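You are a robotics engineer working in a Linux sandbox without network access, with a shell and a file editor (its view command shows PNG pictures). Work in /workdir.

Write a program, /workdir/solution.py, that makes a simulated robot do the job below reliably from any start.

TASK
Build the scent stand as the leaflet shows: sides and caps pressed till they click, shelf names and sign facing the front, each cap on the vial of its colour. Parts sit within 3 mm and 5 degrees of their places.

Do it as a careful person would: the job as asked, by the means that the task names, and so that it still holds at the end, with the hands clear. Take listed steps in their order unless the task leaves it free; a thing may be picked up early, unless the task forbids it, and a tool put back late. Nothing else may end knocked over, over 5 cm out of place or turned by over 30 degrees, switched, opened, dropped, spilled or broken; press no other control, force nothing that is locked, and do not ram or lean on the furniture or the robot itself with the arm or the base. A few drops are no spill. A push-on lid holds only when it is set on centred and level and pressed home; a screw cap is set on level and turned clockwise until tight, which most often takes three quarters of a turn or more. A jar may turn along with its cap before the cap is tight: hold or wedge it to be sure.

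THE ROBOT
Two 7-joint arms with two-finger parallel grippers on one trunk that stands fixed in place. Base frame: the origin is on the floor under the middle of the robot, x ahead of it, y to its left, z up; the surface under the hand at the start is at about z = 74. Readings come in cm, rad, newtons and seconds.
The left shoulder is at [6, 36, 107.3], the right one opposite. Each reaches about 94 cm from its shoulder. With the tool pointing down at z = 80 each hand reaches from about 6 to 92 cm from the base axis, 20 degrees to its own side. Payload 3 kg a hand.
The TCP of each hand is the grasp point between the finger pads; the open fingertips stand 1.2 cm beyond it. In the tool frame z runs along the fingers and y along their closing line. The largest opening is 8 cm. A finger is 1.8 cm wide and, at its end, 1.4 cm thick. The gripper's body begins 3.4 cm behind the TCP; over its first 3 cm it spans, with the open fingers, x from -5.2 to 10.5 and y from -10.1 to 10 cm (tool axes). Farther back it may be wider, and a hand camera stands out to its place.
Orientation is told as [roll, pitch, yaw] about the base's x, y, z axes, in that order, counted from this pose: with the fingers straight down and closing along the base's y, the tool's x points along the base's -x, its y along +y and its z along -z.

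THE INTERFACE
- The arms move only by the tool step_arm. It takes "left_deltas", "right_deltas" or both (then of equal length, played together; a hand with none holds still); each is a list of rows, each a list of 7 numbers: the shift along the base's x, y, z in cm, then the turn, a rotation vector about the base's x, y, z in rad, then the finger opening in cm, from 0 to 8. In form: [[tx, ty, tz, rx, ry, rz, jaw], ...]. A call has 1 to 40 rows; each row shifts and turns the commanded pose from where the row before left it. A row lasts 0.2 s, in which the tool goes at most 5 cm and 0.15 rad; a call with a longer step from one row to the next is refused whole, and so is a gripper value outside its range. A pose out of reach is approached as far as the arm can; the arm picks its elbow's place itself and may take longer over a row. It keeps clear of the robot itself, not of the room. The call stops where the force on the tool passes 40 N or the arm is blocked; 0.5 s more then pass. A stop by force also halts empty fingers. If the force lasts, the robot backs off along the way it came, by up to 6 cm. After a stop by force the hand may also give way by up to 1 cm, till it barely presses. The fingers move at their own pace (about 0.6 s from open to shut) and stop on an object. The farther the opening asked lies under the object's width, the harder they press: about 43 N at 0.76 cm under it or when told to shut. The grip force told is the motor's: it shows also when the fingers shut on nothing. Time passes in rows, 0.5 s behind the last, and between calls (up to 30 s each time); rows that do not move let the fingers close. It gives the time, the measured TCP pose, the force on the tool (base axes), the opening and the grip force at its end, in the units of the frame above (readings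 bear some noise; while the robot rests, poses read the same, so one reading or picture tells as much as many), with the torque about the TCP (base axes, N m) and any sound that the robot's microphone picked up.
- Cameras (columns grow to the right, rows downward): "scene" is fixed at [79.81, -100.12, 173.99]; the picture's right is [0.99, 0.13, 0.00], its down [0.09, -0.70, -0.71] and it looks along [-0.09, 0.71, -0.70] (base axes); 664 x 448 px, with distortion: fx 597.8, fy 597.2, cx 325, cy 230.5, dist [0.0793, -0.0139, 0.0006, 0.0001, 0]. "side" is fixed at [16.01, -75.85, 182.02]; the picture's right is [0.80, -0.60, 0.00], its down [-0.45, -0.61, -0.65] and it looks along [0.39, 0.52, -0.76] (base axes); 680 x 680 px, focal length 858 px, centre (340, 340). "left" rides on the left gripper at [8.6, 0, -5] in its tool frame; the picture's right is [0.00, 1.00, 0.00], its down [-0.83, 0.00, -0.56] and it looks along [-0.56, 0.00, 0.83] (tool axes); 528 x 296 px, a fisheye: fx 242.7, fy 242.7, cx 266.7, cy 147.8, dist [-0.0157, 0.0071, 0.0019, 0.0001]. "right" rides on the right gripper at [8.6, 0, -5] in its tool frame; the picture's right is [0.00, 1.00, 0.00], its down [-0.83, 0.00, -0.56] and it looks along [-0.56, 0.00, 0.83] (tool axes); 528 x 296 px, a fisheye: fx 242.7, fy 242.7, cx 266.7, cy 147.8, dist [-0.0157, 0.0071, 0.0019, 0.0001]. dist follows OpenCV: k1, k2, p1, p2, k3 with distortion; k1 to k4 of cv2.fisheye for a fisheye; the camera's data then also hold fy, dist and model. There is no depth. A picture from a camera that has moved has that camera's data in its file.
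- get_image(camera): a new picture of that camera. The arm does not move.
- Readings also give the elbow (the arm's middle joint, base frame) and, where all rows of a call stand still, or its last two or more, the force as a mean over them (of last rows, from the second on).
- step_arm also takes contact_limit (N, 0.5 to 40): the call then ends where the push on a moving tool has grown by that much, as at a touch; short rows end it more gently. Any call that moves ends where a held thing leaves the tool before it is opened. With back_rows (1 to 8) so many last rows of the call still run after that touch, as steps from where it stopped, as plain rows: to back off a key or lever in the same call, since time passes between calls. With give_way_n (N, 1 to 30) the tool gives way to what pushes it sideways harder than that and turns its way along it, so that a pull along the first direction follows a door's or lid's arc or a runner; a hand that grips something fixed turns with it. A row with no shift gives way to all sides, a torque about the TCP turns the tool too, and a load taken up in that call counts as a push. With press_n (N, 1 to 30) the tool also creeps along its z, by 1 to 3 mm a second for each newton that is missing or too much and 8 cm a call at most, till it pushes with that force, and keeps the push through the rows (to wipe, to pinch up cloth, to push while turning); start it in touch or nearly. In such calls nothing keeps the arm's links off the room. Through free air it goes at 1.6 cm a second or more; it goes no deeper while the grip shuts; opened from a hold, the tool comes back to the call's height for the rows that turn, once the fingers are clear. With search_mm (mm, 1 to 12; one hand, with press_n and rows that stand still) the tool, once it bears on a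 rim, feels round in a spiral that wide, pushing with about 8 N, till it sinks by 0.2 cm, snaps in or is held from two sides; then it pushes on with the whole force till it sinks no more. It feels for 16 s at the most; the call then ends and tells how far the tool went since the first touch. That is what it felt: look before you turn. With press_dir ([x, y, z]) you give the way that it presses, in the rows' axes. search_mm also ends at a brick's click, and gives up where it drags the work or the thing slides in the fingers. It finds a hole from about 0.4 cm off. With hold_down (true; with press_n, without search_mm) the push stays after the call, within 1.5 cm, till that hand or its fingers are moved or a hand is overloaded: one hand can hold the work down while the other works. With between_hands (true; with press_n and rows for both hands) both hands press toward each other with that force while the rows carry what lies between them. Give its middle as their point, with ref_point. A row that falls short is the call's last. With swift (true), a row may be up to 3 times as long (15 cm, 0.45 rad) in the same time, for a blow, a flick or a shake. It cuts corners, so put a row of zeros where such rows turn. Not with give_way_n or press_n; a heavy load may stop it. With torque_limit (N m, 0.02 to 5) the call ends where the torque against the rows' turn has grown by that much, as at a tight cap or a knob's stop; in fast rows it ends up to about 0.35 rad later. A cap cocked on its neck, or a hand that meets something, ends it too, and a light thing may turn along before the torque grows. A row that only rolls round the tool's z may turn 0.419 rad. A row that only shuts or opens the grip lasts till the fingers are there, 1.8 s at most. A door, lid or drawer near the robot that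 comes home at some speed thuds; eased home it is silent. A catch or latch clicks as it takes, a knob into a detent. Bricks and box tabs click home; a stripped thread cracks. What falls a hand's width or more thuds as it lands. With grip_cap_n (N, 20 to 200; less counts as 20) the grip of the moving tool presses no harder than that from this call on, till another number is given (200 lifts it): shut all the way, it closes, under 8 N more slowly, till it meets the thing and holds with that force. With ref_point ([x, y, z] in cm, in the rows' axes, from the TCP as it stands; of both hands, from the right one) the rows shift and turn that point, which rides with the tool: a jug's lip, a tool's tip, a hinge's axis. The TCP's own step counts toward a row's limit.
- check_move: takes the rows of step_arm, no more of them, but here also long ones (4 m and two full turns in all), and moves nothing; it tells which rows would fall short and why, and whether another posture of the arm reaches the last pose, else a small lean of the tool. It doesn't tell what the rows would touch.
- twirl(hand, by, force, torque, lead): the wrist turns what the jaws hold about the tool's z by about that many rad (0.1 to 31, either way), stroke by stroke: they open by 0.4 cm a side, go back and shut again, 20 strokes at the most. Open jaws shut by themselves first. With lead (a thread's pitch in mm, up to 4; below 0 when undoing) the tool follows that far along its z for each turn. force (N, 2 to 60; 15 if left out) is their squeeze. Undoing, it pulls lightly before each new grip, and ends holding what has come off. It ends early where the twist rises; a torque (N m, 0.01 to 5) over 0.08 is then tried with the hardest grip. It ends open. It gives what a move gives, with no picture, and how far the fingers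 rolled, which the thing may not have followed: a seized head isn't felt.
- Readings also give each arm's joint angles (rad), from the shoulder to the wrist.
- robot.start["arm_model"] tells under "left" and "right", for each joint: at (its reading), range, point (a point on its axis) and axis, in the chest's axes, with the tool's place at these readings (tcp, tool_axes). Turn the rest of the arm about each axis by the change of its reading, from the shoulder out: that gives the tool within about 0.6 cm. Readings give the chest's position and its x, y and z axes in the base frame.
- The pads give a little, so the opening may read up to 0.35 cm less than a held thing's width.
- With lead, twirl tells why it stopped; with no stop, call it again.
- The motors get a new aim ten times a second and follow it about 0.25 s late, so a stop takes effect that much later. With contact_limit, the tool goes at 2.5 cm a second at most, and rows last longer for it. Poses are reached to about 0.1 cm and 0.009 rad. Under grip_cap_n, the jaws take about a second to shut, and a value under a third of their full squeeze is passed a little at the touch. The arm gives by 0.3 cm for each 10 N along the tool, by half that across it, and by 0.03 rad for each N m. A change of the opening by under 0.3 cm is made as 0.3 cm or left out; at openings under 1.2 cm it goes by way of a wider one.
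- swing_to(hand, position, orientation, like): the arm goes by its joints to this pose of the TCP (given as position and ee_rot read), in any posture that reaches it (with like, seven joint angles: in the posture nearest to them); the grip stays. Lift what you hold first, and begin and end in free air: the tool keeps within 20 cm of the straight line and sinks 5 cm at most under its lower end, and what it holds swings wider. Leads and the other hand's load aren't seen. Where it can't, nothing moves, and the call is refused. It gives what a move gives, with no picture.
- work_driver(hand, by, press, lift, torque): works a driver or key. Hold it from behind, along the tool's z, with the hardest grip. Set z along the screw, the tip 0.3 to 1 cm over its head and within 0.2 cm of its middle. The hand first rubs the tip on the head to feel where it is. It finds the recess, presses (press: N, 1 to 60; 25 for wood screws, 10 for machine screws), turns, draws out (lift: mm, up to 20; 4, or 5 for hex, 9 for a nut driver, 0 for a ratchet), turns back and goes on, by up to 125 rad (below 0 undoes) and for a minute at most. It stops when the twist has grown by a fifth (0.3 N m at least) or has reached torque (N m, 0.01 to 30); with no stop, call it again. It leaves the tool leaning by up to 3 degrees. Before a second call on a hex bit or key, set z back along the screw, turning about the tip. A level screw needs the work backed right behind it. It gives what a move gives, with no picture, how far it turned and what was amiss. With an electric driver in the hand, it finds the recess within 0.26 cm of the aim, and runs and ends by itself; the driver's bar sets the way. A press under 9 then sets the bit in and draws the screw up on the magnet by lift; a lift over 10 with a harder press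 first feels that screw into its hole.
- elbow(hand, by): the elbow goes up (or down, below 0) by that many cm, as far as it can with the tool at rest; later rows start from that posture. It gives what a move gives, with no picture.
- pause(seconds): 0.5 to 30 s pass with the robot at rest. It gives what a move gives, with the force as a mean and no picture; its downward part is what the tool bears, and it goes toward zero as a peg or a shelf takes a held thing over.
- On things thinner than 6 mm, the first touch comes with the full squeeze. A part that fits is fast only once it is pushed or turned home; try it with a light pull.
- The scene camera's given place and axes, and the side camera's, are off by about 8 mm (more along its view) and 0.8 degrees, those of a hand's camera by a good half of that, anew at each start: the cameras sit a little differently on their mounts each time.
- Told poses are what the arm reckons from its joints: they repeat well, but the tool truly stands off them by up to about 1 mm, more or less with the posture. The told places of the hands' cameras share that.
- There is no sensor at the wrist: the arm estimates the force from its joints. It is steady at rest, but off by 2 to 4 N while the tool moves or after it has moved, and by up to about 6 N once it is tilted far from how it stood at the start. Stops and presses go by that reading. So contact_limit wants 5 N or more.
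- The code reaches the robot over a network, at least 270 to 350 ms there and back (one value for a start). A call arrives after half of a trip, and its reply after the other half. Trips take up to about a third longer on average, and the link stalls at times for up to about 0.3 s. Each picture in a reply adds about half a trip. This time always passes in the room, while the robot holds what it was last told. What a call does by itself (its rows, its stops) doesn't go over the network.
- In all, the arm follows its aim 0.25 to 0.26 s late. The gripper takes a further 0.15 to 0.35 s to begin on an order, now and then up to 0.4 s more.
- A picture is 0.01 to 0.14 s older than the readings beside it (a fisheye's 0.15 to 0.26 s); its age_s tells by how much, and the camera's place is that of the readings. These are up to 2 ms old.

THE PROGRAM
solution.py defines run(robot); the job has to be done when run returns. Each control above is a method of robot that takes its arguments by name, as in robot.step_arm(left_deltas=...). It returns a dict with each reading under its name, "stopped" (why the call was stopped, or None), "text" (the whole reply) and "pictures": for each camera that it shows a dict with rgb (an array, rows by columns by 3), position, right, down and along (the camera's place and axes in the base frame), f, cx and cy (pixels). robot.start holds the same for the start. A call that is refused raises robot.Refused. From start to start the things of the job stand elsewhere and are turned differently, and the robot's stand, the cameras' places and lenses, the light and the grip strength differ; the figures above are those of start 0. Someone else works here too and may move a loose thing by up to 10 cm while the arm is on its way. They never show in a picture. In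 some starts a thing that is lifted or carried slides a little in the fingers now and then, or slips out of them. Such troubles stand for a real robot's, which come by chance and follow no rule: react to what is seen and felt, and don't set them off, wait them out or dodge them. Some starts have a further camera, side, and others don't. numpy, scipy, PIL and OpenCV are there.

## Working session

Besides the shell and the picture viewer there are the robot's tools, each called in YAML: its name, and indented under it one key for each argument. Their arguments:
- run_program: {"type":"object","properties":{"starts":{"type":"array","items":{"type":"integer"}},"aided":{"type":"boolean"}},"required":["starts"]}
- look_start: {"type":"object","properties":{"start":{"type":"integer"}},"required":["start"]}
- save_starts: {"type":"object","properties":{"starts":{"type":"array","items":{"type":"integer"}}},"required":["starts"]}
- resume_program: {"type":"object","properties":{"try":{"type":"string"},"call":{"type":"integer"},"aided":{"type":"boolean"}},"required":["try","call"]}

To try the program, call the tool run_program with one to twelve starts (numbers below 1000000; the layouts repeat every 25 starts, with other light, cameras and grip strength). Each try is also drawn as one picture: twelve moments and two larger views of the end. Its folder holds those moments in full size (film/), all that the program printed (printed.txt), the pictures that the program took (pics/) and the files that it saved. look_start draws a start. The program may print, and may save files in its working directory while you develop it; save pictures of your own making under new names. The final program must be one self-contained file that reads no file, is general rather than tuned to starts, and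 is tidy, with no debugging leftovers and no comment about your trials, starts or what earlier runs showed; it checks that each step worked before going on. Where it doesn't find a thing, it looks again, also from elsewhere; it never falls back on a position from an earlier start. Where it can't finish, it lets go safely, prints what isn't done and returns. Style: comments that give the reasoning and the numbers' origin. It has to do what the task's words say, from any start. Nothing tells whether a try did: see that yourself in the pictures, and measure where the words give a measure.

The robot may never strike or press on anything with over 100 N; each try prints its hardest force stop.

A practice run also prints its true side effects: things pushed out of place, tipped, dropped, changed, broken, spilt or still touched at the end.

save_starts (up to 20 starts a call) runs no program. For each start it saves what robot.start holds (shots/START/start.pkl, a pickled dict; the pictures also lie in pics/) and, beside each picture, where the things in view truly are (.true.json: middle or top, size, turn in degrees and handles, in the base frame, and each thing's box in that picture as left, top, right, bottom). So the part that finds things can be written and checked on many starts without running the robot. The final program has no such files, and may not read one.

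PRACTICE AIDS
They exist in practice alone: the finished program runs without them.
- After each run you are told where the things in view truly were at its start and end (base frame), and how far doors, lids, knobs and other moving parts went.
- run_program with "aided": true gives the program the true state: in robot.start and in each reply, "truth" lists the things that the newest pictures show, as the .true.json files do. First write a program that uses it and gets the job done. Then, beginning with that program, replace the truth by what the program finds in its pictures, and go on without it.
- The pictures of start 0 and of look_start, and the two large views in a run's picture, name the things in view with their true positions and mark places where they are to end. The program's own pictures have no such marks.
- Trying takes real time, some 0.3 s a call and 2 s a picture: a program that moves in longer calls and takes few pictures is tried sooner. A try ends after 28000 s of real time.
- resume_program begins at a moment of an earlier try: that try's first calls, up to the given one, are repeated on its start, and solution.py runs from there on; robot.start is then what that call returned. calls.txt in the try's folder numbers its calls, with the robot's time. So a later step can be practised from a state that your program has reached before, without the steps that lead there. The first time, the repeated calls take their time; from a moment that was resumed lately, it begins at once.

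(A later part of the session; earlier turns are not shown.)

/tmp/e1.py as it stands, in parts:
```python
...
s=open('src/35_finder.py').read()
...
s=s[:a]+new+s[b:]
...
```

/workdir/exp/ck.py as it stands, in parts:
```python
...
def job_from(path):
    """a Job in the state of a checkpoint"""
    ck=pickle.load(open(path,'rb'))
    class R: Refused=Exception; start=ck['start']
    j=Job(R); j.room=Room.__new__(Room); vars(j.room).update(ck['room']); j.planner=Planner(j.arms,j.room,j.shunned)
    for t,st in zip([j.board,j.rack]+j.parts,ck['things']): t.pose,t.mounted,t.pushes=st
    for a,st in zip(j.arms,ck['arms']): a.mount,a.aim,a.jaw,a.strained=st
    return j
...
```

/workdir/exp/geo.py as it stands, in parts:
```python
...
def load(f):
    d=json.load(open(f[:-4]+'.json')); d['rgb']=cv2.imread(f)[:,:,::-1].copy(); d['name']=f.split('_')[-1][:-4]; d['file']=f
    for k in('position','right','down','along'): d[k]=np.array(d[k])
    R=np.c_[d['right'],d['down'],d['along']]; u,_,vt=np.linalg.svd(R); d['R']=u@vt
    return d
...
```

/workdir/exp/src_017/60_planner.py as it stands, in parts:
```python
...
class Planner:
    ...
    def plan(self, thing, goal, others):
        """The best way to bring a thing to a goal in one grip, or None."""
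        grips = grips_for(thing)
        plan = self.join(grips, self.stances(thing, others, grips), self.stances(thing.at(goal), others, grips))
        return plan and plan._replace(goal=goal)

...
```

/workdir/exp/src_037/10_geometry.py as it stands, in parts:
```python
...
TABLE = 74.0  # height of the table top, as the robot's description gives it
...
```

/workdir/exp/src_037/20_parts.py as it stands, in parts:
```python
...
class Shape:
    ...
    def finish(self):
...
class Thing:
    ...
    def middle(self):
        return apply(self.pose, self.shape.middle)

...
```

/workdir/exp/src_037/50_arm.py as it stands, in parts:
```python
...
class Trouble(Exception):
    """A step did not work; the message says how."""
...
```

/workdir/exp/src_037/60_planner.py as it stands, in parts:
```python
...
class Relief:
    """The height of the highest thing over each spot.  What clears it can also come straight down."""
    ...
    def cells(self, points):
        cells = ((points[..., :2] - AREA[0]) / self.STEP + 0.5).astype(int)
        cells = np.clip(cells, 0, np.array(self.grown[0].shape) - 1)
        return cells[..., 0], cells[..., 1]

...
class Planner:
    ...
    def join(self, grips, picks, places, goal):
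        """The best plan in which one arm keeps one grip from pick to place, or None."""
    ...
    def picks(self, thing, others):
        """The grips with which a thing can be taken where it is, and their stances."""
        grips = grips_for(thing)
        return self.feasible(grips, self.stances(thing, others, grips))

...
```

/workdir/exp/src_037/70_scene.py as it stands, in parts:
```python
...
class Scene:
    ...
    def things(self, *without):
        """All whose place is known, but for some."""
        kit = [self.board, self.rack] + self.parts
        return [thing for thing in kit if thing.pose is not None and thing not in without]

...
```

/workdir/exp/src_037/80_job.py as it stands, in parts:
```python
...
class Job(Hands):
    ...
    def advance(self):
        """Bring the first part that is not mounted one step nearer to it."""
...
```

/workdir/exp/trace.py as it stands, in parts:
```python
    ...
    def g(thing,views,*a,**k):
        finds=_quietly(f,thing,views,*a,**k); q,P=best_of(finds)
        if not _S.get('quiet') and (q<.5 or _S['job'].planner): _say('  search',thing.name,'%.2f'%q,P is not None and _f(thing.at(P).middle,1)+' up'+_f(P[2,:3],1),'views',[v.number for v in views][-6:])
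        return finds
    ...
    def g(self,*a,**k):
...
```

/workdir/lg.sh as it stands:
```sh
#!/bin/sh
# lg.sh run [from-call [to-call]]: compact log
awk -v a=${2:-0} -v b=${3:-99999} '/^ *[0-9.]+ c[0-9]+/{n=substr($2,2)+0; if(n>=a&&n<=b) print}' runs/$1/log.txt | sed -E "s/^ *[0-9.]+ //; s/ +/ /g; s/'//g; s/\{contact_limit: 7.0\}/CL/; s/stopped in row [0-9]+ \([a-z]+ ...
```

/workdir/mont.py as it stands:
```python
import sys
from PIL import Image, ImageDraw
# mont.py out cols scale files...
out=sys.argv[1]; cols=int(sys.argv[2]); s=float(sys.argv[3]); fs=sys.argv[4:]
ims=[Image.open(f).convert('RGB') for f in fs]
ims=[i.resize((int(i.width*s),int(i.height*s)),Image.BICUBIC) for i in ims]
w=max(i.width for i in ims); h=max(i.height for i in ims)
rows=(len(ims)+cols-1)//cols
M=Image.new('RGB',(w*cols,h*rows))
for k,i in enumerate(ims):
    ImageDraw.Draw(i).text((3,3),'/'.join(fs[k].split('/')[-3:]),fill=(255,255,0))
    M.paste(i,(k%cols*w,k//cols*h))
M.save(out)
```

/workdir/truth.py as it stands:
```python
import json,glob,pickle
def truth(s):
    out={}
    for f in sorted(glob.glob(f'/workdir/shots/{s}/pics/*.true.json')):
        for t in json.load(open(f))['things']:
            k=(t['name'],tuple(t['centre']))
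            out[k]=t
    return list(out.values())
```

```bash
cd /workdir && cat exp/lib.py | head -40; cat exp/sub.py; cat par.sh; cat > exp/t_dry.py <<'EOF'
from exp.ck import *
import time
# dry run of the steps for a moved part
def dry(j,part):
    log=[]
    def carry_out(thing,plan,finish):
        log.append('%s %s(%.2f)'%(finish.__name__,thing.name,plan.score))
        if finish.__name__=='insert': thing.pose,thing.mounted=thing.home,True
        elif finish.__name__=='hand_over': raise Trouble('hand over')
        else: thing.pose=plan.goal
    def drag(thing,plan):
        log.append('drag %s by %s (%.2f) %s'%(thing.name,(plan.goal-thing.pose)[:2,3].round(1),plan.score,hl(plan.pick))); thing.pose=plan.goal
    j.carry_out,j.drag=carry_out,drag
    try:
        for _ in range(12):
            j.advance()
            if part.mounted: return True,log
        return False,log+['too many']
    except Trouble as t: return False,log+[str(t)]
if __name__=='__main__':
    for k,(path,name,P) in enumerate(pickle.load(open(f'/workdir/v/moved{sys.argv[1]}.pkl','rb'))):
        if len(sys.argv)>2 and str(k) not in sys.argv[2:]: continue
        j=job_from(path); part=[p for p in j.parts if p.name==name][0]; part.pose=P; t=time.time(); where=part.middle[:2].round(1)
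        ok,log=dry(j,part)
        print(k,'OK  ' if ok else 'FAIL',path[14:-4],name,where,'; '.join(log),'%.0fs'%(time.time()-t),flush=True)
EOF
(python -m exp.t_dry 0 > v/dry0.txt 2>&1 &) ; timeout 570 python -m exp.t_dry 1 > v/dry1.txt 2>&1; sleep 5; cat v/dry0.txt v/dry1.txt | cut -c1-220
```

```text
"""scratch: loads the src files as one namespace"""
import glob, pickle, sys, time
sys.path.insert(0,'/workdir')
for _f in sorted(glob.glob(__import__('os').environ.get('SRC','/workdir/src')+'/*.py')): exec(compile(open(_f).read(),_f,'exec'))
from truth import truth
class FakeRobot:
    class Refused(Exception): pass
    def __init__(s,n): s.start=pickle.load(open(f'/workdir/shots/{n%25}/start.pkl','rb'))
def save(f,im): cv2.imwrite(f,np.ascontiguousarray(np.clip(im,0,255).astype(np.uint8)[:,:,::-1]))
def fake_arms(s):
    link=Link(FakeRobot(s)); return {k:Arm(link,k) for k in('left','right')}
def load_survey(s,run='005'):
    arms=fake_arms(s); raw=pickle.load(open(glob.glob(f'/workdir/runs/{run}_start{s}/views.pkl')[0],'rb'))
    return arms,[View(arms[side],p,T,o) for side,p,T,o in raw]
def kit_dict():
    b,parts=make_kit(); return {t.name:t for t in [b,Thing('rack',rack_shape())]+parts}
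def true_kit(s):
    kit=kit_dict(); n=0; sides=[]
    for t in truth(s):
        name={'stand board':'board','name board':'sign'}.get(t['name'],t['name']); z=74
        if name=='stepped side': name=('left side','right side')[n]; n+=1; z=75.6; sides.append(t)
        if name in kit: kit[name].pose=pose((*t['centre'][:2],z),about('z',t['yaw']))
    if len(sides)==2: kit['rack'].pose=pose((*np.mean([t['centre'][:2] for t in sides],0),74),about('z',sides[0]['yaw']))
    return kit
def overlay(v,things,scale=2):
    im=cv2.resize(v.rgb*(0.6+0.4*v.usable[...,None]).astype(np.float32),None,fx=scale,fy=scale,interpolation=cv2.INTER_CUBIC)
    P,N,I=v.edge_samples(things)
    if len(P):
        off,w=v.edge_offsets(P,N,2.5)
        for u,o,ww in zip((v.project(P)+.5)*scale-.5,off,w): cv2.circle(im,(int(round(u[0])),int(round(u[1]))),int(scale>1.7),(0,255,0) if abs(o)<1 and ww>.1 else (255,0,255),-1)
    return im
def sub(f,old,new):
    f='/workdir/src/'+f; s=open(f).read(); assert s.count(old)==1,(f,old,s.count(old)); open(f,'w').write(s.replace(old,new))
def between(f,a,b):
    s=open('/workdir/src/'+f).read(); i=s.index(a); return s[i:s.index(b,i)]
#!/bin/sh
# par.sh module args: run two halves in parallel
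export OMP_NUM_THREADS=1 OPENBLAS_NUM_THREADS=1; m=$1; shift
python -m exp.$m 0 "$@" > v/o0.txt 2>&1 & python -m exp.$m 1 "$@" > v/o1.txt 2>&1; wait; cat v/o0.txt v/o1.txt | sed 's/array//g'
0 OK   038_start225/ck205 sign [ 67.9 -22.5] drag sign by [-5.2 -3. ] (1.00) h-90 l-20; insert sign(0.93) 3s
1 OK   038_start225/ck205 sign [ 72.3 -24. ] drag sign by [-9.  0.] (1.00) h-75 l-20; insert sign(0.60) 3s
2 OK   038_start225/ck205 sign [ 69.  -23.2] drag sign by [-4.3 -2.5] (1.00) h-75 l-20; insert sign(0.60) 3s
3 OK   038_start225/ck205 sign [ 71.9 -23.1] drag sign by [-9.  0.] (1.00) h-90 l-20; insert sign(0.60) 3s
4 OK   038_start225/ck205 sign [ 68.8 -23.6] drag sign by [-6.  0.] (1.00) h-75 l-20; set_down sign(0.87); insert sign(0.87) 3s
5 OK   038_start225/ck205 sign [ 67.8 -22.5] drag sign by [-5.2 -3. ] (1.00) h-90 l-20; insert sign(1.00) 3s
6 OK   038_start225/ck205 sign [ 70.6 -22.6] drag sign by [-5.2 -3. ] (1.00) h-75 l-20; insert sign(0.40) 3s
7 OK   038_start225/ck205 sign [ 72.3 -24.7] drag sign by [-6.  0.] (1.00) h-75 l-20; insert sign(0.60) 3s
8 FAIL 038_start225/ck223 orange vial [ 89.6 -28.5] no hand can get at the orange vial 0s
9 FAIL 034_start202/ck259 red vial [ 90.3 -30.4] no hand can get at the red vial 1s
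10 FAIL 034_start202/ck275 purple vial [ 96.2 -30.6] no hand can get at the purple vial 0s
11 FAIL 034_start202/ck275 purple vial [ 97.3 -37. ] no hand can get at the purple vial 0s
12 FAIL 034_start202/ck275 purple vial [ 98.  -36.9] no hand can get at the purple vial 0s
13 OK   034_start210/ck146 sign [ 70.1 -22.5] drag sign by [ 3.  -1.8] (0.60) h-60 l-20; insert sign(0.60) 2s
14 OK   034_start210/ck146 sign [ 69.9 -23.7] drag sign by [ 3.5 -2. ] (0.80) h105 l20; set_down sign(1.00); insert sign(1.00) 3s
15 OK   034_start210/ck146 sign [ 70.9 -22. ] drag sign by [ 6.1 -3.5] (0.40) h90 l20; insert sign(1.00) 3s
16 OK   034_start210/ck146 sign [ 71.2 -24.9] set_down blue vial(1.00); set_down sign(0.60); insert sign(1.00) 3s
17 OK   034_start210/ck146 sign [ 70.6 -25.1] set_down blue vial(1.00); set_down sign(0.20); insert sign(1.00) 4s
18 OK   034_start210/ck163 orange vial [ 83.8 -27.3] set_down green vial(0.67); insert orange vial(0.76) 6s
19 FAIL 034_start210/ck245 green vial [ 89.5 -26.8] no hand can get at the green vial 0s
0 OK   038_start226/ck219 orange vial [ 89.9 -26.8] set_down green vial(0.60); set_down orange vial(0.65); insert orange vial(1.00) 15s
1 FAIL 038_start226/ck268 purple vial [ 84.2 -53.2] no hand can get at the purple vial 0s
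2 OK   038_start228/ck205 sign [59.5 -0.6] drag sign by [-5.2  3. ] (1.00) h-15 l-10; insert sign(0.84) 4s
3 FAIL 038_start228/ck224 orange vial [ 85.6 -18.6] no hand can get at the orange vial 1s
4 FAIL 038_start230/ck276 red vial [ 68.8 -53.2] no hand can get at the red vial 1s
5 FAIL 038_start230/ck409 yellow cap [ 66.8 -51.8] no hand can get at the yellow cap 9s
6 OK   034_start207/ck180 orange vial [ 75.7 -27.6] set_down green vial(0.80); insert orange vial(0.60) 2s
7 FAIL 034_start207/ck180 orange vial [ 77.5 -24.5] no hand can get at the orange vial 1s
8 OK   034_start207/ck229 purple vial [ 77.  -27.8] set_down green vial(0.80); insert purple vial(0.52) 2s
9 FAIL 034_start211/ck188 orange vial [ 76.7 -11.2] no hand can get at the orange vial 1s
10 FAIL 034_start211/ck188 orange vial [ 72.9 -11.6] no hand can get at the orange vial 1s
11 FAIL 034_start211/ck188 orange vial [75.6 -8.5] no hand can get at the orange vial 1s
12 FAIL 037_start215/ck285 green vial [ 81.3 -16.1] no hand can get at the green vial 1s
13 FAIL 037_start215/ck285 green vial [ 82.8 -14.1] no hand can get at the green vial 0s
14 FAIL 037_start215/ck285 green vial [ 84.1 -16.7] no hand can get at the green vial 0s
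15 OK   037_start215/ck338 red cap [ 81.1 -18.2] drag red cap by [-5.2 -3. ] (0.20) h-15 l0; insert red cap(1.00) 11s
16 FAIL 038_start223/ck405 green vial [ 80.4 -15.8] no hand can get at the green vial 0s
17 FAIL 038_start223/ck405 green vial [ 81.7 -15. ] no hand can get at the green vial 0s
18 FAIL 038_start223/ck405 green vial [ 77.4 -13.9] no hand can get at the green vial 0s
```

```bash
cd /workdir && tail -n +21 v/dry0.txt | cut -c1-200; cat > exp/t_plot.py <<'EOF'
from exp.ck import *
tiles=[]
for f in '01':
    cases=pickle.load(open(f'/workdir/v/moved{f}.pkl','rb'))
    for line in open(f'/workdir/v/dry{f}.txt'):
        if 'FAIL' not in line: continue
        k=int(line.split()[0]); path,name,P=cases[k]
        j=job_from(path); part=[p for p in j.parts if p.name==name][0]; part.pose=P
        r=Relief(j.room,j.things(part)); g=r.grown[0]; im=cv2.applyColorMap(np.uint8(np.clip((g-TABLE)*10,0,255)*(g>0)),cv2.COLORMAP_JET); im[g==0]=255
        clutter=Relief(j.room,[]).grown[0]; im[(clutter>0)&((np.indices(g.shape).sum(0)%4)==0)]=0
        cx,cy=r.cells(part.middle); cv2.circle(im,(int(cy),int(cx)),7,(255,0,255),-1)
        im=cv2.copyMakeBorder(im,120,120,120,120,cv2.BORDER_CONSTANT,value=(128,128,128))[cx:cx+240,cy:cy+240][::-1,::-1].copy()
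        free=len(j.planner.picks(part,[])[0]); sign=[p for p in j.parts if p.kind=='sign'][0]; nosign=len(j.planner.picks(part,j.things(part,sign))[0])
        cv2.putText(im,f'{f}.{k} {part.middle[0]:.0f},{part.middle[1]:.0f} bare{free} nosign{nosign}',(2,12),0,0.42,(0,0,0),1); tiles.append(cv2.copyMakeBorder(im,2,2,2,2,cv2.BORDER_CONSTANT))
while len(tiles)%6: tiles.append(0*tiles[0])
cv2.imwrite('/workdir/v/cases.png',np.vstack([np.hstack(tiles[i:i+6]) for i in range(0,len(tiles),6)]))
EOF
python -m exp.t_plot
```

```text
20 OK   037_start212/ck211 red vial [ 67.7 -50.7] set_down purple vial(1.00); insert red vial(0.20) 13s
21 OK   037_start214/ck179 sign [ 64.8 -17. ] drag sign by [-4.8 -2.8] (1.00) h-90 l-20; set_down sign(0.91); insert sign(0.95) 4s
22 OK   037_start214/ck179 sign [ 65.7 -17.9] drag sign by [-3.5 -2. ] (1.00) h-75 l-20; set_down sign(1.00); insert sign(1.00) 4s
23 OK   037_start214/ck179 sign [ 63.2 -17.5] drag sign by [-2.6 -1.5] (1.00) h-90 l-20; insert sign(0.60) 3s
```

View /workdir/v/cases.png

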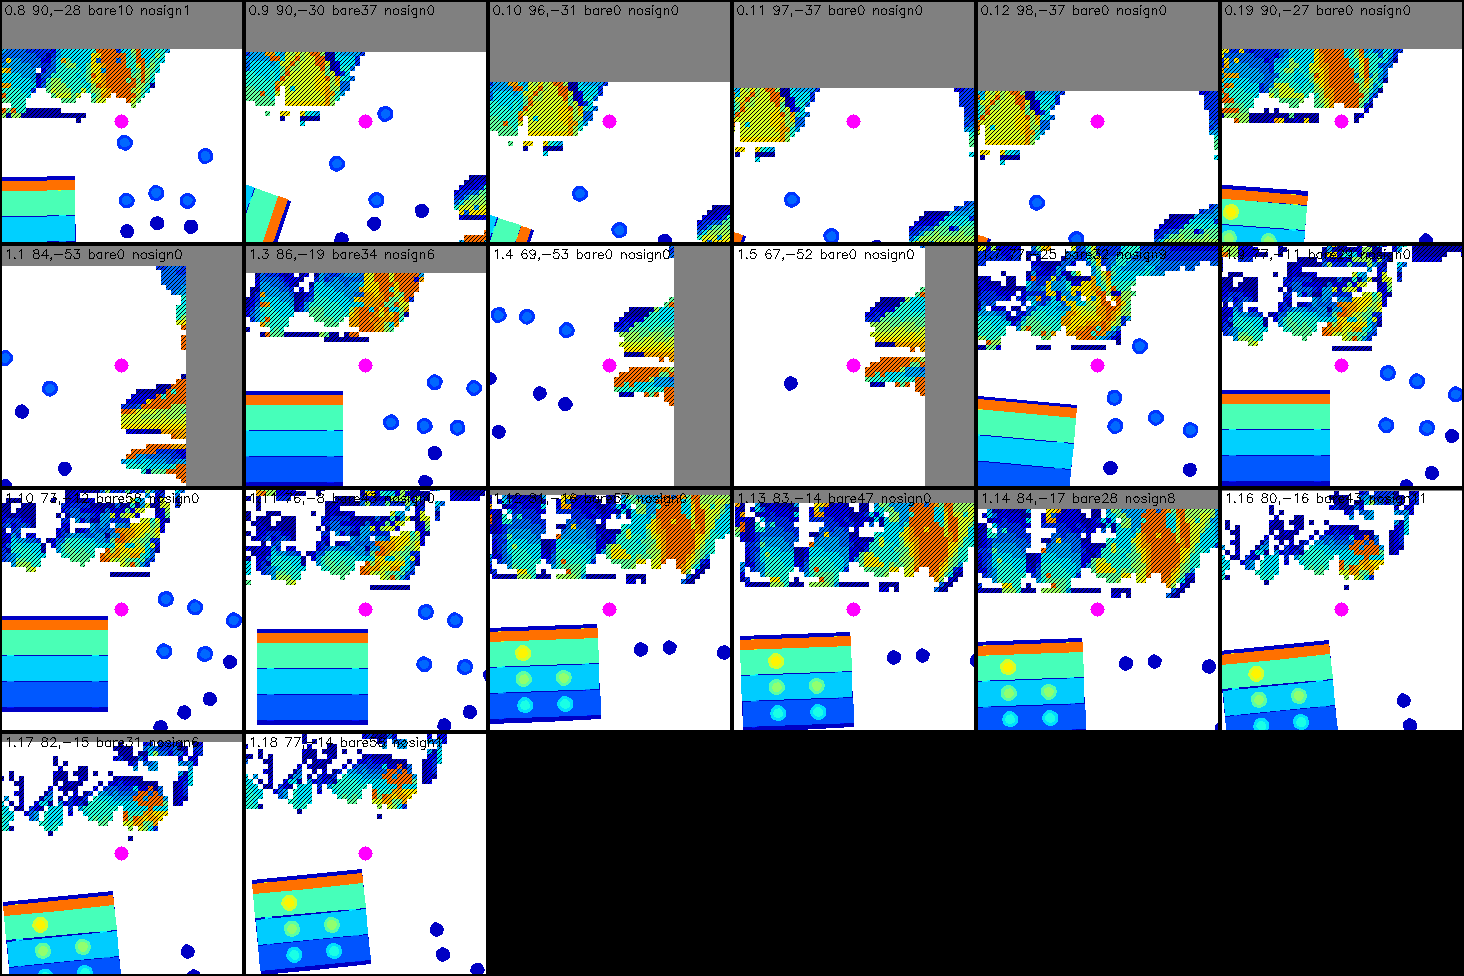

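```bash
cd /workdir && cat exp/t_prep.py; cat exp/trace.py; tail -n +25 v/dry0.txt | cut -c1-200; ls runs/038_start227; cat v/prepA0.txt | cut -c1-200
```

```text
"""replays the planning of a whole job on the real survey of a run"""
from exp.runs import *
def job_of(run):
    arms,V,D=load_run(run); sv=[v for n,v in V.items() if n<23]; near=[v for n,v in V.items() if 23<=n<=36]
    first=V[min(n for n in V if n>36)]; kit,things=kit_at(first); room=Room(sv); room.carve(sv,things); room.carve(near,things)
    j=Job.__new__(Job); j.arms=[arms['right'],arms['left']]; j.board=kit['board']; j.rack=kit['rack']; j.parts=list(kit.values())[2:]; j.room=room; j.planner=Planner(j.arms,room,[]); j.subject=None
    return j
def lean(T): return np.degrees(np.arcsin(np.clip(-T[2,0],-1,1)))
def n(t): return t.name[:2]+t.kind[:3]
if __name__=='__main__':
  for run in sys.argv[1:]:
    j=job_of(run); out=[]; t0=time.time()
    def take(t,p): j.cur=t
    def set_down(p): out.append('%s aside %.2f l%.0f f%.1f'%(n(j.cur),p.score,lean(p.pick),p.grip.flaw)); j.cur.pose=p.goal
    def drag(t,p): out.append('DRAG %s %s %.2f l%.0f'%(n(t),(p.goal-t.pose)[:2,3].round(1),p.score,lean(p.pick))); t.pose=p.goal
    def insert(p):
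        if p.score<.5: out.append('%s %.2f'%(n(j.cur),p.score))
        j.cur.pose=j.cur.home; j.cur.mounted=True
    j.take,j.set_down,j.drag,j.insert=take,set_down,drag,insert; j.hand_over=lambda p:(out.append('HANDOVER'),insert(p))
    try:
        for t in j.parts: j.make_room(t)
        out.append('//')
        for k in range(40):
            if j.undone: j.advance()
    except Trouble as e: out.append('TROUBLE %s'%e)
    print(run[:3]+'/'+run.split('start')[1],*out,'left %d'%len(j.undone) if j.undone else '','%.0fs'%(time.time()-t0),sep=' | ',flush=True)


# ======================= development tracing (not part of the final program) =======================
import pickle, time, traceback, re, os
_log=open('log.txt','w',buffering=1); _S={'job':None,'n':0,'calls':0,'troubles':[]}
_FAULTS=eval(open('/workdir/faults.txt').read()) if os.path.exists('/workdir/faults.txt') else {}
def _say(*a):
    t=_S["job"].link.readings.get("t",0) if _S["job"] else 0
    print('%6.1f c%d'%(t,_S['calls']),*a,file=_log)
def _f(x,n=2): return '['+' '.join('%.*f'%(n,v) for v in np.ravel(x))+']'
def _hl(T): return 'h%.0f l%.0f'%(heading_of(np.cross(T[:3,1],UP)),np.degrees(np.arcsin(np.clip(-T[2,0],-1,1))))
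_call=Link.call
def _tcall(self,control,**a):
    _S['calls']+=1; side='left' if 'left_deltas' in a or a.get('hand')=='left' else 'right'
    try: r=_call(self,control,**a)
    except Trouble as e: _say('    REFUSED',control,str(e)[:200]); raise
    opts={k:v for k,v in a.items() if 'deltas' not in k and k not in('press_dir','position','orientation','like')}; heard=re.findall(r'heard:[^\n]*',r['text']); rows=np.array(a.get(side+'_deltas',[[0]*7]))
    q=r[side+'_joint angles']; odd=abs(q[4])>1.9 or q[5]<-0.1 or 'short' in r['text']
    _S.setdefault('joints',[]).append((_S['calls'],side,r[side+'_position'],r[side+'_ee_rot'],q,r[side+'_elbow']))
    if opts or r['stopped'] or heard or odd or not rows[:,:6].any():
        _say('    ',side[0],opts or '',_f(r[side+'_position']),'F',_f(r[side+'_contact_force'],1),'open',r[side+'_opening'],(r['stopped'] or '').replace('the force on the tool','F').split(';')[0][:110],*heard,*re.findall(r'went since[^\n]*',r['text']),*(['Q'+_f(q)]+re.findall(r'[^\n]*short[^\n]*',r['text']))*odd)
    return r
Link.call=_tcall
def _overlay(v,things,scale=2):
    im=cv2.resize(v.rgb*(0.6+0.4*v.usable[...,None]).astype(np.float32),None,fx=scale,fy=scale,interpolation=cv2.INTER_CUBIC)
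    P,N,I=v.edge_samples(things)
    if len(P):
        off,w=v.edge_offsets(P,N,2.5)
        for u,o,ww in zip((v.project(P)+.5)*scale-.5,off,w): cv2.circle(im,(int(round(u[0])),int(round(u[1]))),1,(0,255,0) if abs(o)<1 and ww>.1 else (255,0,255),-1)
    return np.ascontiguousarray(np.clip(im,0,255).astype(np.uint8)[:,:,::-1])
_look=Scene.look
def _tlook(self,arm):
    _S['calls']+=1; robot=self.link.robot
    class Spy:
        def get_image(s,**k): r=robot.get_image(**k); _S['truth']=r.get('truth'); return r
    self.link.robot=Spy()
    try: v=_look(self,arm)
    finally: self.link.robot=robot
    v.number=_S['calls']
    _S.setdefault('looks',{})[v.number]=dict(side=arm.side,tool=v.tool,aim=arm.aim,opening=arm.reading('opening'),mount=arm.told_mount@arm.mount,poses={t.name:t.pose.copy() for t in self.things()},mounted=[t.name for t in self.stand],load=arm.load and arm.load.name,hold=arm.hold,truth=_S['truth'])
    return v
Scene.look=_tlook
_fit=fit
def fit(views,bodies,things,reaches,calibrate=False):
    _fit(views,bodies,things,reaches,calibrate)
    if not calibrate and views and not _S.get('quiet'):
        v=views[-1]; _say('   fit',v.number,*['%s%s %s %s s%.2f/%.2f n%d'%(b.things[0].name,'+'*(len(b.things)>1),_f(b.moved[:3]),_f(np.degrees(b.moved[3:]),1),b.support,b.weakest,b.samples) for b in bodies])
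        cv2.imwrite('fit%03d.jpg'%v.number,_overlay(v,things),[1,88])
def _quietly(f,*a,**k):
    was=_S.get('quiet'); _S['quiet']=True
    try: return f(*a,**k)
    finally: _S['quiet']=was
def _traced_search(f):
    def g(thing,views,*a,**k):
        finds=_quietly(f,thing,views,*a,**k); q,P=best_of(finds)
        if not _S.get('quiet') and (q<.5 or _S['job'].planner): _say('  search',thing.name,'%.2f'%q,P is not None and _f(thing.at(P).middle,1)+' up'+_f(P[2,:3],1),'views',[v.number for v in views][-6:])
        return finds
    return g
search=_traced_search(search); search_fallen=_traced_search(search_fallen)
_quality=quality
def quality(thing,*a):
    P=thing.pose; q=_quietly(_quality,thing,*a)
    if not _S.get('quiet'): _S.setdefault('checks',[]).append('%s %.2f/%.2f'%(thing.name,q,thing.gap_to(P)))
    return q
_hp=held_pose
def held_pose(thing,view,things):
    P0=thing.pose; P,s=_quietly(_hp,thing,view,things)
    M=inverse(view.tool)@P@inverse(P0)@view.tool
    _say('   held',view.number,thing.name,_f(M[:3,3]),_f(np.degrees(turn_between(np.eye(4),M)),1),'s%.2f'%s)
    cv2.imwrite('held%03d.jpg'%view.number,_overlay(view,[t for t in things if t is not thing]+[thing.at(P)]),[1,88])
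    return P,s
_mc=mark_evidence
def mark_evidence(thing,*a):
    r=_mc(thing,*a); _S.setdefault('mc',{}).setdefault(thing.name,[]).append('%.1f'%r); return r
def _wrap(cls,name):
    f=getattr(cls,name)
    def g(self,*a,**k):
        d=[x.name if isinstance(x,Thing) else '%s %.2f %s > %s grip%s%s'%(x.arm.side,x.score,_hl(x.pick),_hl(x.place),_f(x.grip.tool[:3,3],1),_f(x.goal[:3,3],0)) if isinstance(x,Plan) else '' for x in a]
        _say(name,*d); mc=_S['mc']={}
        try: return f(self,*a,**k)
        except Trouble as e:
            if not getattr(e,'said',0): e.said=1; _say('!!',name,e); _S['troubles'].append('c%d %s: %s'%(_S['calls'],name,str(e)[-50:]))
            raise
        finally:
            if _S.get('checks'): _say('  checks',', '.join(_S.pop('checks')))
            if mc and name in('survey','seek','accept'): _say('  marks',mc)
            if name=='survey': _say([_f(as_values(a.mount),3) for a in self.arms]); _say({t.name:_f(t.middle[:2],1)+'%.0f'%heading_of(t.pose[:3,0]) for t in self.things()})
    setattr(cls,name,g)
for _n in 'survey take set_down insert accept seek push_home hand_over review recover put_away clear_around drag leave'.split(): _wrap(Job,_n)
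_fly=Scene.fly
def _tfly(self,arm,goal):
    if 'random' in _FAULTS and 'drops' not in _FAULTS:
        r=np.random.default_rng([int(_S['key']*100),_FAULTS.get('seed',0)]); _FAULTS['drops']={p.name:[(0,.3)]*int(r.random()<_FAULTS['random'].get(p.kind,0)) for p in self.parts}
    drops=_FAULTS.get('drops',{}); near_home=arm.load and np.linalg.norm((goal@arm.hold-arm.load.home)[:2,3])<1.5
    if arm.load and drops.get(arm.load.name) and (near_home or drops[arm.load.name][0][1]<.5):  # practice only: let the part fall, to try the recovery
        rng=np.random.default_rng([int(_S['key']*100),_S['calls']]); f=rng.uniform(*drops[arm.load.name].pop(0))
        load=np.vstack([apply(shifted(arm.hold,sag*UP),arm.load.shape.skin) for sag in (0,1.5)]); way=self.planner.route(arm,goal,self.things(*self.loads),load)
        rows,poses=arm.rows_to(way,.35); k=min(len(poses),1+int(f*len(poses))); T=poses[k-1]
        self.move(arm,*poses[2:k-1:3],pose(T[:3,3]+rng.normal(size=3)*(.5,.5,0),turn(rng.normal(size=3)*.05)@T[:3,:3]),pace=.7); _say('  FAULT',arm.load.name,'%.2f'%f,_f(arm.load.middle,1))
        arm.set_jaw(min(8,arm.grip.width+1.2)); arm.go(shifted(arm.aim,5*UP),pace=.5); arm.load.pose=arm.load.pose; arm.set_jaw(0); arm.check_load()
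    return _fly(self,arm,goal)
Scene.fly=_tfly
def _state(j): return dict(things=[(t.pose,t.mounted,t.pushes) for t in [j.board,j.rack]+j.parts],room=vars(j.room),arms=[(a.mount,a.aim,a.jaw,a.strained) for a in j.arms],start=_S['start'],calls=_S['calls'])
_advance=Job.advance
def _tadvance(self,*a):
    if self.undone[0].name==_FAULTS.get('stop'): raise SystemError('stop')
    if not any(self.loads): pickle.dump(_state(self),open('ck%03d.pkl'%_S['calls'],'wb'))
    return _advance(self,*a)
Job.advance=_tadvance
_init=Job.__init__
class _Proxy:
    def __init__(s,robot,start): s._r=robot; s.start=start
    def __getattr__(s,k): return getattr(s._r,k)
def _tinit(self,robot):
    _S['job']=None; ck=None
    if 'arm_model' not in robot.start or robot.start['t']>0: ck=pickle.load(open(open('/workdir/resume.txt').read().strip(),'rb'))
    _S['start']=ck['start'] if ck else {**robot.start,'pictures':{k:{a:b for a,b in p.items() if a!='rgb'} for k,p in robot.start['pictures'].items()}}
    _S['key']=round(_S['start']['left_position'][0],1); _say('key',_S['key'])
    _init(self,_Proxy(robot,_S['start']) if ck else robot); _S['job']=self
    if ck:
        _S['calls']=ck['calls']; self.room=Room.__new__(Room); vars(self.room).update(ck['room']); self.planner=Planner(self.arms,self.room,self.shunned); self.prepare=lambda:None
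        self.link.readings=robot.start if 'left_position' in robot.start else robot.pause(seconds=0.5)
        for t,st in zip([self.board,self.rack]+self.parts,ck['things']): t.pose,t.mounted,t.pushes=st
        for a,st in zip(self.arms,ck['arms']): a.mount,a.aim,a.jaw,a.strained=st
Job.__init__=_tinit
if os.path.exists('/workdir/script.py'): exec(open('/workdir/script.py').read())
def _tb(name):
    f=getattr(Job,name)
    def g(self):
        try: return f(self)
        except Trouble: raise
        except Exception: _say(traceback.format_exc()); raise
    setattr(Job,name,g)
_tb('prepare'); _tb('build')
_run=run
def run(robot):
    t0=time.time()
    try: _run(robot)
    except Exception: _say(traceback.format_exc()); print(traceback.format_exc().strip().split('\n')[-1][-80:])
    finally:
        j=_S['job']; pickle.dump(dict(looks=_S.get('looks'),joints=_S.get('joints'),clutter=j.room and j.room.clutter,inland=j.room and j.room.inland),open('looks.pkl','wb'))
        _say('real %.0f s'%(time.time()-t0),'mounted',sum(p.mounted for p in j.parts),_S['troubles'])
24 OK   037_start214/ck179 sign [ 65.4 -19.7] drag sign by [4.5 0. ] (1.00) h-60 l-20; insert sign(0.35) 3s
25 OK   037_start214/ck179 sign [ 61.7 -16.3] drag sign by [ 0. -5.] (0.80) h-90 l-20; set_down sign(1.00); insert sign(1.00) 3s
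26 OK   037_start216/ck190 orange vial [ 72.5 -13.7] set_down green vial(1.00); insert orange vial(0.60) 2s
27 FAIL 037_start218/ck275 green vial [ 77.8 -25.4] no hand can get at the green vial 0s
28 FAIL 037_start218/ck275 green vial [ 75.6 -20.8] no hand can get at the green vial 0s
29 FAIL 037_start220/ck232 purple vial [ 94.3 -23.2] no hand can get at the purple vial 0s
30 FAIL 037_start220/ck249 yellow vial [ 94.1 -21.9] no hand can get at the yellow vial 0s
31 FAIL 038_start222/ck189 orange vial [ 80.2 -26.5] no hand can get at the orange vial 1s
32 OK   038_start222/ck205 blue vial [ 73. -23.] set_down green vial(0.80); insert blue vial(0.40) 2s
33 OK   038_start222/ck205 blue vial [ 75.  -23.2] set_down green vial(0.80); insert blue vial(0.40) 2s
34 FAIL 038_start222/ck221 red vial [ 59.3 -52.2] no hand can get at the red vial 1s
35 FAIL 038_start222/ck269 green vial [ 72.6 -20.7] no hand can get at the green vial 0s
36 FAIL 038_start222/ck269 green vial [ 74.7 -23. ] no hand can get at the green vial 0s
calls.txt
ck090.pkl
ck106.pkl
ck124.pkl
ck142.pkl
ck149.pkl
ck168.pkl
ck189.pkl
ck210.pkl
ck236.pkl
ck258.pkl
ck280.pkl
ck306.pkl
ck332.pkl
film
film.png
fit039.jpg
fit053.jpg
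fit060.jpg
fit063.jpg
fit075.jpg
fit077.jpg
fit090.jpg
fit093.jpg
fit106.jpg
fit109.jpg
fit116.jpg
fit124.jpg
fit127.jpg
fit134.jpg
fit142.jpg
fit144.jpg
fit151.jpg
fit159.jpg
fit166.jpg
fit181.jpg
fit189.jpg
fit202.jpg
fit210.jpg
fit223.jpg
fit231.jpg
fit249.jpg
fit258.jpg
fit271.jpg
fit280.jpg
fit294.jpg
fit301.jpg
fit320.jpg
fit327.jpg
held068.jpg
held070.jpg
held082.jpg
held085.jpg
held098.jpg
held101.jpg
held114.jpg
held116.jpg
held132.jpg
held134.jpg
held156.jpg
held159.jpg
log.txt
looks.pkl
pics
printed.txt
solution.py
024/25 | pishe aside 0.69 l20 f0.6 | // | risid aside 1.00 l0 f0.7 | crshe aside 0.80 l20 f0.6 | sisig 0.44 |  | 25s
024/30 | pishe aside 1.00 l16 f0.5 | orvia aside 0.60 l15 f0.1 | // | crshe aside 0.90 l-0 f0.3 | sisig aside 0.60 l-10 f0.9 |  | 31s
024/33 | pishe aside 0.76 l20 f1.5 | sisig aside 0.80 l-5 f0.2 | // | crshe aside 0.80 l16 f0.5 |  | 27s
024/44 | pishe aside 0.74 l20 f0.6 | sisig aside 0.80 l-15 f0.1 | // | orvia 0.38 |  | 24s
024/46 | sisig aside 0.80 l-15 f0.0 | // | pishe aside 0.60 l-20 f1.5 |  | 30s
024/48 | pishe aside 0.60 l20 f0.6 | sisig aside 0.94 l-5 f0.4 | // | crshe 0.40 | grvia 0.41 |  | 26s
025/51 | pishe aside 0.56 l20 f1.5 | sisig aside 0.80 l-5 f0.4 | // | risid 0.48 | crshe aside 0.64 l8 f0.4 |  | 26s
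025/53 | pishe aside 0.64 l20 f1.5 | sisig aside 0.83 l-5 f0.2 | // | crshe aside 0.80 l16 f0.5 |  | 27s
025/57 | pishe aside 0.60 l8 f0.4 | sisig aside 1.00 l-5 f0.2 | // | crshe aside 0.80 l12 f0.4 |  | 26s
025/59 | pishe aside 1.00 l20 f0.6 | // | crshe aside 1.00 l-20 f0.6 | sisig aside 0.60 l-20 f0.9 |  | 29s
025/62 | // | lesid aside 0.83 l-5 f0.7 | risid aside 1.00 l10 f0.5 |  | 26s
025/64 | pishe aside 1.00 l16 f0.5 | // | crshe aside 0.80 l12 f0.4 | sisig 0.40 |  | 26s
```

```bash
cd /workdir && W=220 ./lg.sh 038_start227 37 175 | grep -v "^ *[0-9.]* c[0-9]* *[lr] " | head -70; cat exp/runs.py; python mont.py v/m.png 2 1 runs/038_start227/film/00_* runs/038_start227/film/11_*; ls runs/038_start227/film
```

```text
c39 fit 39 pink shelf [-.01 -.09 .03] [0 .0 .3] s1.00/1.00 n146
c41 r CL [86.14 -5.34 77.33] F [2.6 .2 0] open 6.6 TOUCH
c41 !! drag the right arm stopped in row 6 (right hand): the force on the tool changed by as much as was asked; the commanded pose now lies on the rows line, as far along as the tool got
c41 recover
c43 r relax [57.94 -68.01 111.94] F [0 -1.6 -.1] open 6.6 
c44 l relax [57.98 68.02 112.02] F [-.4 1.7 -.2] open 7.99 
c44 review 
c53 fit 53 board [-.01 -.04 -.01] [0 -.1 -.1] s.93/.91 n1153
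c53 seek pink shelf 
c53 search pink shelf .86 [88.5 1.4 74.9] up[0 0 1.0] views [46, 48, 50, 53]
c60 search pink shelf .86 [88.5 1.4 74.9] up[0 0 1.0] views [50, 53, 55, 58, 60]
c60 fit 60 pink shelf [.01 0 -.03] [0 0 0] s.90/.88 n1714
c60 fit 60 pink shelf [.01 0 -.02] [-.1 -.1 0] s.88/.86 n1266
c60 fit 60 pink shelf [.01 0 -.02] [-.1 -.1 0] s.88/.87 n1266
c60 fit 60 pink shelf [.01 0 -.03] [0 0 0] s.90/.88 n1714
c60 checks green vial .66/.06, orange vial .75/.07, sign .87/.12
c60 marks {pink shelf: [2.8, .0, -2.9, 0]}
c60 take sign right .80 h180 l-5 > h90 l-5 grip[-3.0 0 3.6][45 -5 74]
c62 r {hand: right, by: np.float64(32.6576928150168)} [76.14 -18.75 83.63] F [-1.1 0 -.3] open 3.13 
c63 fit 63 sign [-.04 -.05 .04] [0 0 .1] s.84/.83 n106
c65 r CL [76.22 -18.87 77.55] F [.9 -.3 -.4] open 3.13 
c66 r [76.22 -18.87 77.58] F [1.3 -.1 -.4] open 1.8 
c68 held 68 sign [0 0 0] [0 0 0] s.79
c68 set_down right .80 h180 l-5 > h90 l-5 grip[-3.0 0 3.6][45 -5 74]
c70 held 70 sign [0 .00 0] [0 .0 0] s.79
c72 r CL [45.03 -8.05 77.59] F [.7 .7 2.5] open 1.8 TOUCH
c73 r [45.03 -8.06 77.59] F [.1 1.2 .3] open 3.09 
c75 fit 75 sign [-.03 0 .05] [0 0 -.1] s.97/.97 n106
c75 take orange vial right .81 h15 l15 > h135 l15 grip[-.1 0 4.0][45 12 74]
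c77 fit 77 orange vial [-.07 .02 .04] [0 0 .0] s.68/.66 n44
c79 r CL [86.66 -23.42 77.98] F [1.6 .2 -.3] open 4.28 
c80 r [86.67 -23.42 78.00] F [1.3 -1.1 1.3] open 2.89 
c82 held 82 orange vial [0 .00 0] [0 .0 0] s.66
c82 set_down right .81 h15 l15 > h135 l15 grip[-.1 0 4.0][45 12 74]
c84 r {hand: right, by: np.float64(32.6576928150168)} [45.09 12.49 86.33] F [.2 .1 -.9] open 2.89 
c85 held 85 orange vial [0 .00 0] [0 0 0] s.84
c87 r CL [45.07 12.45 77.97] F [-.8 -.4 5.8] open 2.89 
c88 r [45.07 12.45 77.97] F [.1 .5 1.3] open 4.28 
c90 fit 90 orange vial [-.14 .08 .07] [0 0 0] s.92/.84 n60
c90 take left side left 1.00 h-14 l0 > h-90 l-0 grip[0 7.8 12.4][50 -10 75]
c93 fit 93 left side [.09 .08 .02] [0 0 .2] s.89/.77 n97
c95 l CL [68.70 29.25 87.98] F [.5 1.4 1.3] open 2.52 
c96 l [68.71 29.25 88.00] F [.5 1.3 1.4] open 1.19 
c98 held 98 left side [0 0 .00] [0 0 .0] s.89
c98 set_down left 1.00 h-14 l0 > h-90 l-0 grip[0 7.8 12.4][50 -10 75]
c100 l {hand: left, by: np.float64(32.6622197653497)} [50.06 -17.89 95.81] F [-.2 1.0 .5] open 1.19 
c101 held 101 left side [0 0 .00] [0 0 0] s.95
c103 l CL [50.05 -17.84 87.39] F [-.2 .9 5.6] open 1.19 
c104 l [50.04 -17.84 87.38] F [.3 1.0 1.7] open 2.52 
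c106 fit 106 left side [.03 -.01 -.02] [0 .0 .1] s.94/.84 n97
c106 take left side right 1.00 h90 l-5 > h71 l-5 grip[0 7.8 12.4][75 -6 76]
c109 fit 109 left side [-.08 -.06 0] [0 .0 -.4] s.93/.84 n92
c111 r CL [49.97 -17.88 87.36] F [.5 1.7 .2] open 2.48 
c112 r [49.97 -17.88 87.37] F [.5 1.8 .4] open 1.19 
c114 held 114 left side [0 0 0] [0 0 0] s.95
c114 insert right 1.00 h90 l-5 > h71 l-5 grip[0 7.8 12.4][75 -6 76]
c116 held 116 left side [0 0 0] [0 .0 0] s.95
c116 fit 116 board [.12 -.05 .07] [0 .0 .1] s.96/.94 n288
c118 r CL [72.83 -13.36 88.78] F [.4 -.6 -1.1] open 1.19 TOUCH
c119 r {P8, gw2} [72.83 -13.33 88.22] F [-1.6 -2.1 6.6] open 1.19 
c120 r {P30, gw2} [72.78 -13.26 88.16] F [-.6 -.1 29.8] open 1.19 heard: snap
c121 r [72.79 -13.27 88.16] F [.2 .5 -.9] open 2.52 
c122 r relax [72.81 -13.28 88.25] F [.6 .1 -.6] open 2.52 
c124 fit 124 board+ [-.03 -.02 -.02] [0 -.1 -.2] s.96/.96 n373
c124 fit 124 left side [-.01 -.02 -.01] [-.1 -.2 -.4] s.96/.87 n89
c124 take right side left 1.00 h-14 l-0 > h-109 l-0 grip[0 7.8 12.4][59 -0 76]
c127 fit 127 right side [.01 .03 -.01] [0 0 .3] s.92/.92 n98
c129 l CL [70.09 35.00 87.95] F [.4 1.3 .9] open 2.52 
c130 l [70.10 35.00 87.97] F [.2 1.3 1.1] open 1.19 
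c132 held 132 right side [0 0 0] [0 0 .0] s.92
from exp.lib import *
import json,os
from PIL import Image
def load_run(run):
    """views of a traced run by call number; view.L has the beliefs at that look"""
    s=int(run.split('start')[1]); D=pickle.load(open(f'/workdir/runs/{run}/looks.pkl','rb')); views={}
    ck=sorted(glob.glob(f'/workdir/runs/{run}/ck*.pkl'))
    class R: Refused=Exception; start=pickle.load(open(ck[0],'rb'))['start'] if ck else FakeRobot(s).start
    link=Link(R); arms={k:Arm(link,k) for k in('left','right')}
    files=sorted((f for f in glob.glob(f'/workdir/runs/{run}/pics/*.png') if not os.path.basename(f).startswith('000')),key=lambda f:int(os.path.basename(f).split('_')[0]))
    files=files[len(files)-len(D['looks']):]
    for (n,L),f in zip(D['looks'].items(),files):
        j=json.load(open(f[:-4]+'.json')); j['rgb']=np.array(Image.open(f).convert('RGB')); a=arms[L['side']]; assert L['side'] in f
        a.mount=inverse(a.told_mount)@L['mount']; v=View(a,j,L['tool'],L['opening']); v.L=L; v.number=n; views[n]=v
    return arms,views,D
def kit_at(v):
    kit=kit_dict()
    for k,p in v.L['poses'].items(): kit[k].pose=p.copy(); kit[k].mounted=k in v.L['mounted']
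    if v.L['load']: kit[v.L['load']].pose=v.tool@v.L['hold']
    return kit,[t for t in kit.values() if t.pose is not None]
00_0s.png
01_28s.png
02_89s.png
03_145s.png
04_194s.png
05_257s.png
06_334s.png
07_416s.png
08_523s.png
09_730s.png
10_906s.png
11_1115s.png
```

```bash
cd /workdir && W=220 ./lg.sh 038_start227 37 40; W=220 ./lg.sh 038_start227 133 400 | grep -v "^ *[0-9.]* c[0-9]* *[lr] " | head -30;  cp runs/038_start227/film/03_145s.png v/m.png
```

```text
c39 fit 39 pink shelf [-.01 -.09 .03] [0 .0 .3] s1.00/1.00 n146
c134 held 134 right side [0 0 0] [0 0 .0] s.93
c134 fit 134 board+ [-.05 .13 .07] [0 0 .6] s.93/.90 n232
c136 l CL [56.64 -7.71 88.25] F [1.2 1.1 2.5] open 1.19 
c137 l {P8, gw2} [56.66 -7.77 88.19] F [-.5 1.5 6.8] open 1.19 
c138 l {P30, gw2} [56.80 -7.83 88.18] F [-1.6 3.3 29.9] open 1.19 
c139 l [56.88 -7.90 88.14] F [-1.0 1.1 .5] open 2.52 
c140 l relax [56.87 -7.91 88.25] F [-.9 1.0 .3] open 2.52 
c142 fit 142 board+ [.02 -.03 -.09] [.2 .1 .2] s.85/.80 n307
c142 fit 142 right side [.05 -.05 .05] [1.6 -.3 .1] s.88/.85 n67
c142 push_home right side
c144 fit 144 right side [.02 0 .06] [0 0 -.1] s.91/.72 n81
c146 l CL [59.47 .39 83.25] F [-.7 1.5 2.6] open 0 TOUCH
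c147 l {P30, gw2} [59.48 .44 83.12] F [-2.6 3.5 30.4] open 0 heard: snap
c148 l relax [59.45 .45 83.19] F [-.5 1.2 .7] open 0 
c149 take brown shelf left 1.00 h-7 l-0 > h162 l-0 grip[0 .0 1.5][69 3 78]
c151 fit 151 brown shelf [-.06 .01 -.02] [0 -.1 .2] s.93/.86 n189
c153 l CL [71.59 21.80 75.41] F [-.9 1.4 .1] open 6.12 
c154 l [71.56 21.72 75.49] F [-2.4 1.6 4.7] open 4.79 
c156 held 156 brown shelf [0 .00 0] [0 0 0] s.66
c156 insert left 1.00 h-7 l-0 > h162 l-0 grip[0 .0 1.5][69 3 78]
c158 l {hand: left, by: np.float64(32.6622197653497)} [69.11 2.77 86.31] F [-.2 1.3 -.6] open 4.79 
c159 held 159 brown shelf [0 0 0] [0 .0 0] s.54
c159 fit 159 board+ [-.02 -.02 .03] [0 .1 -.5] s.98/.97 n147
c161 l CL [69.19 2.76 79.16] F [1.5 2.3 1.8] open 4.79 
c162 l {P8, gw2} [69.21 2.73 79.08] F [-.7 2.8 7.0] open 4.79 
c163 l [69.19 2.71 79.08] F [-.2 1.0 1.6] open 6.09 
c164 l relax [69.20 2.70 79.20] F [.2 .3 .6] open 6.09 
c166 fit 166 board+ [-.04 .01 -.09] [.1 .1 -.1] s.85/.79 n309
c166 fit 166 brown shelf [-.06 .01 -.14] [.3 .4 -.2] s.81/.77 n145
c166 accept brown shelf
```

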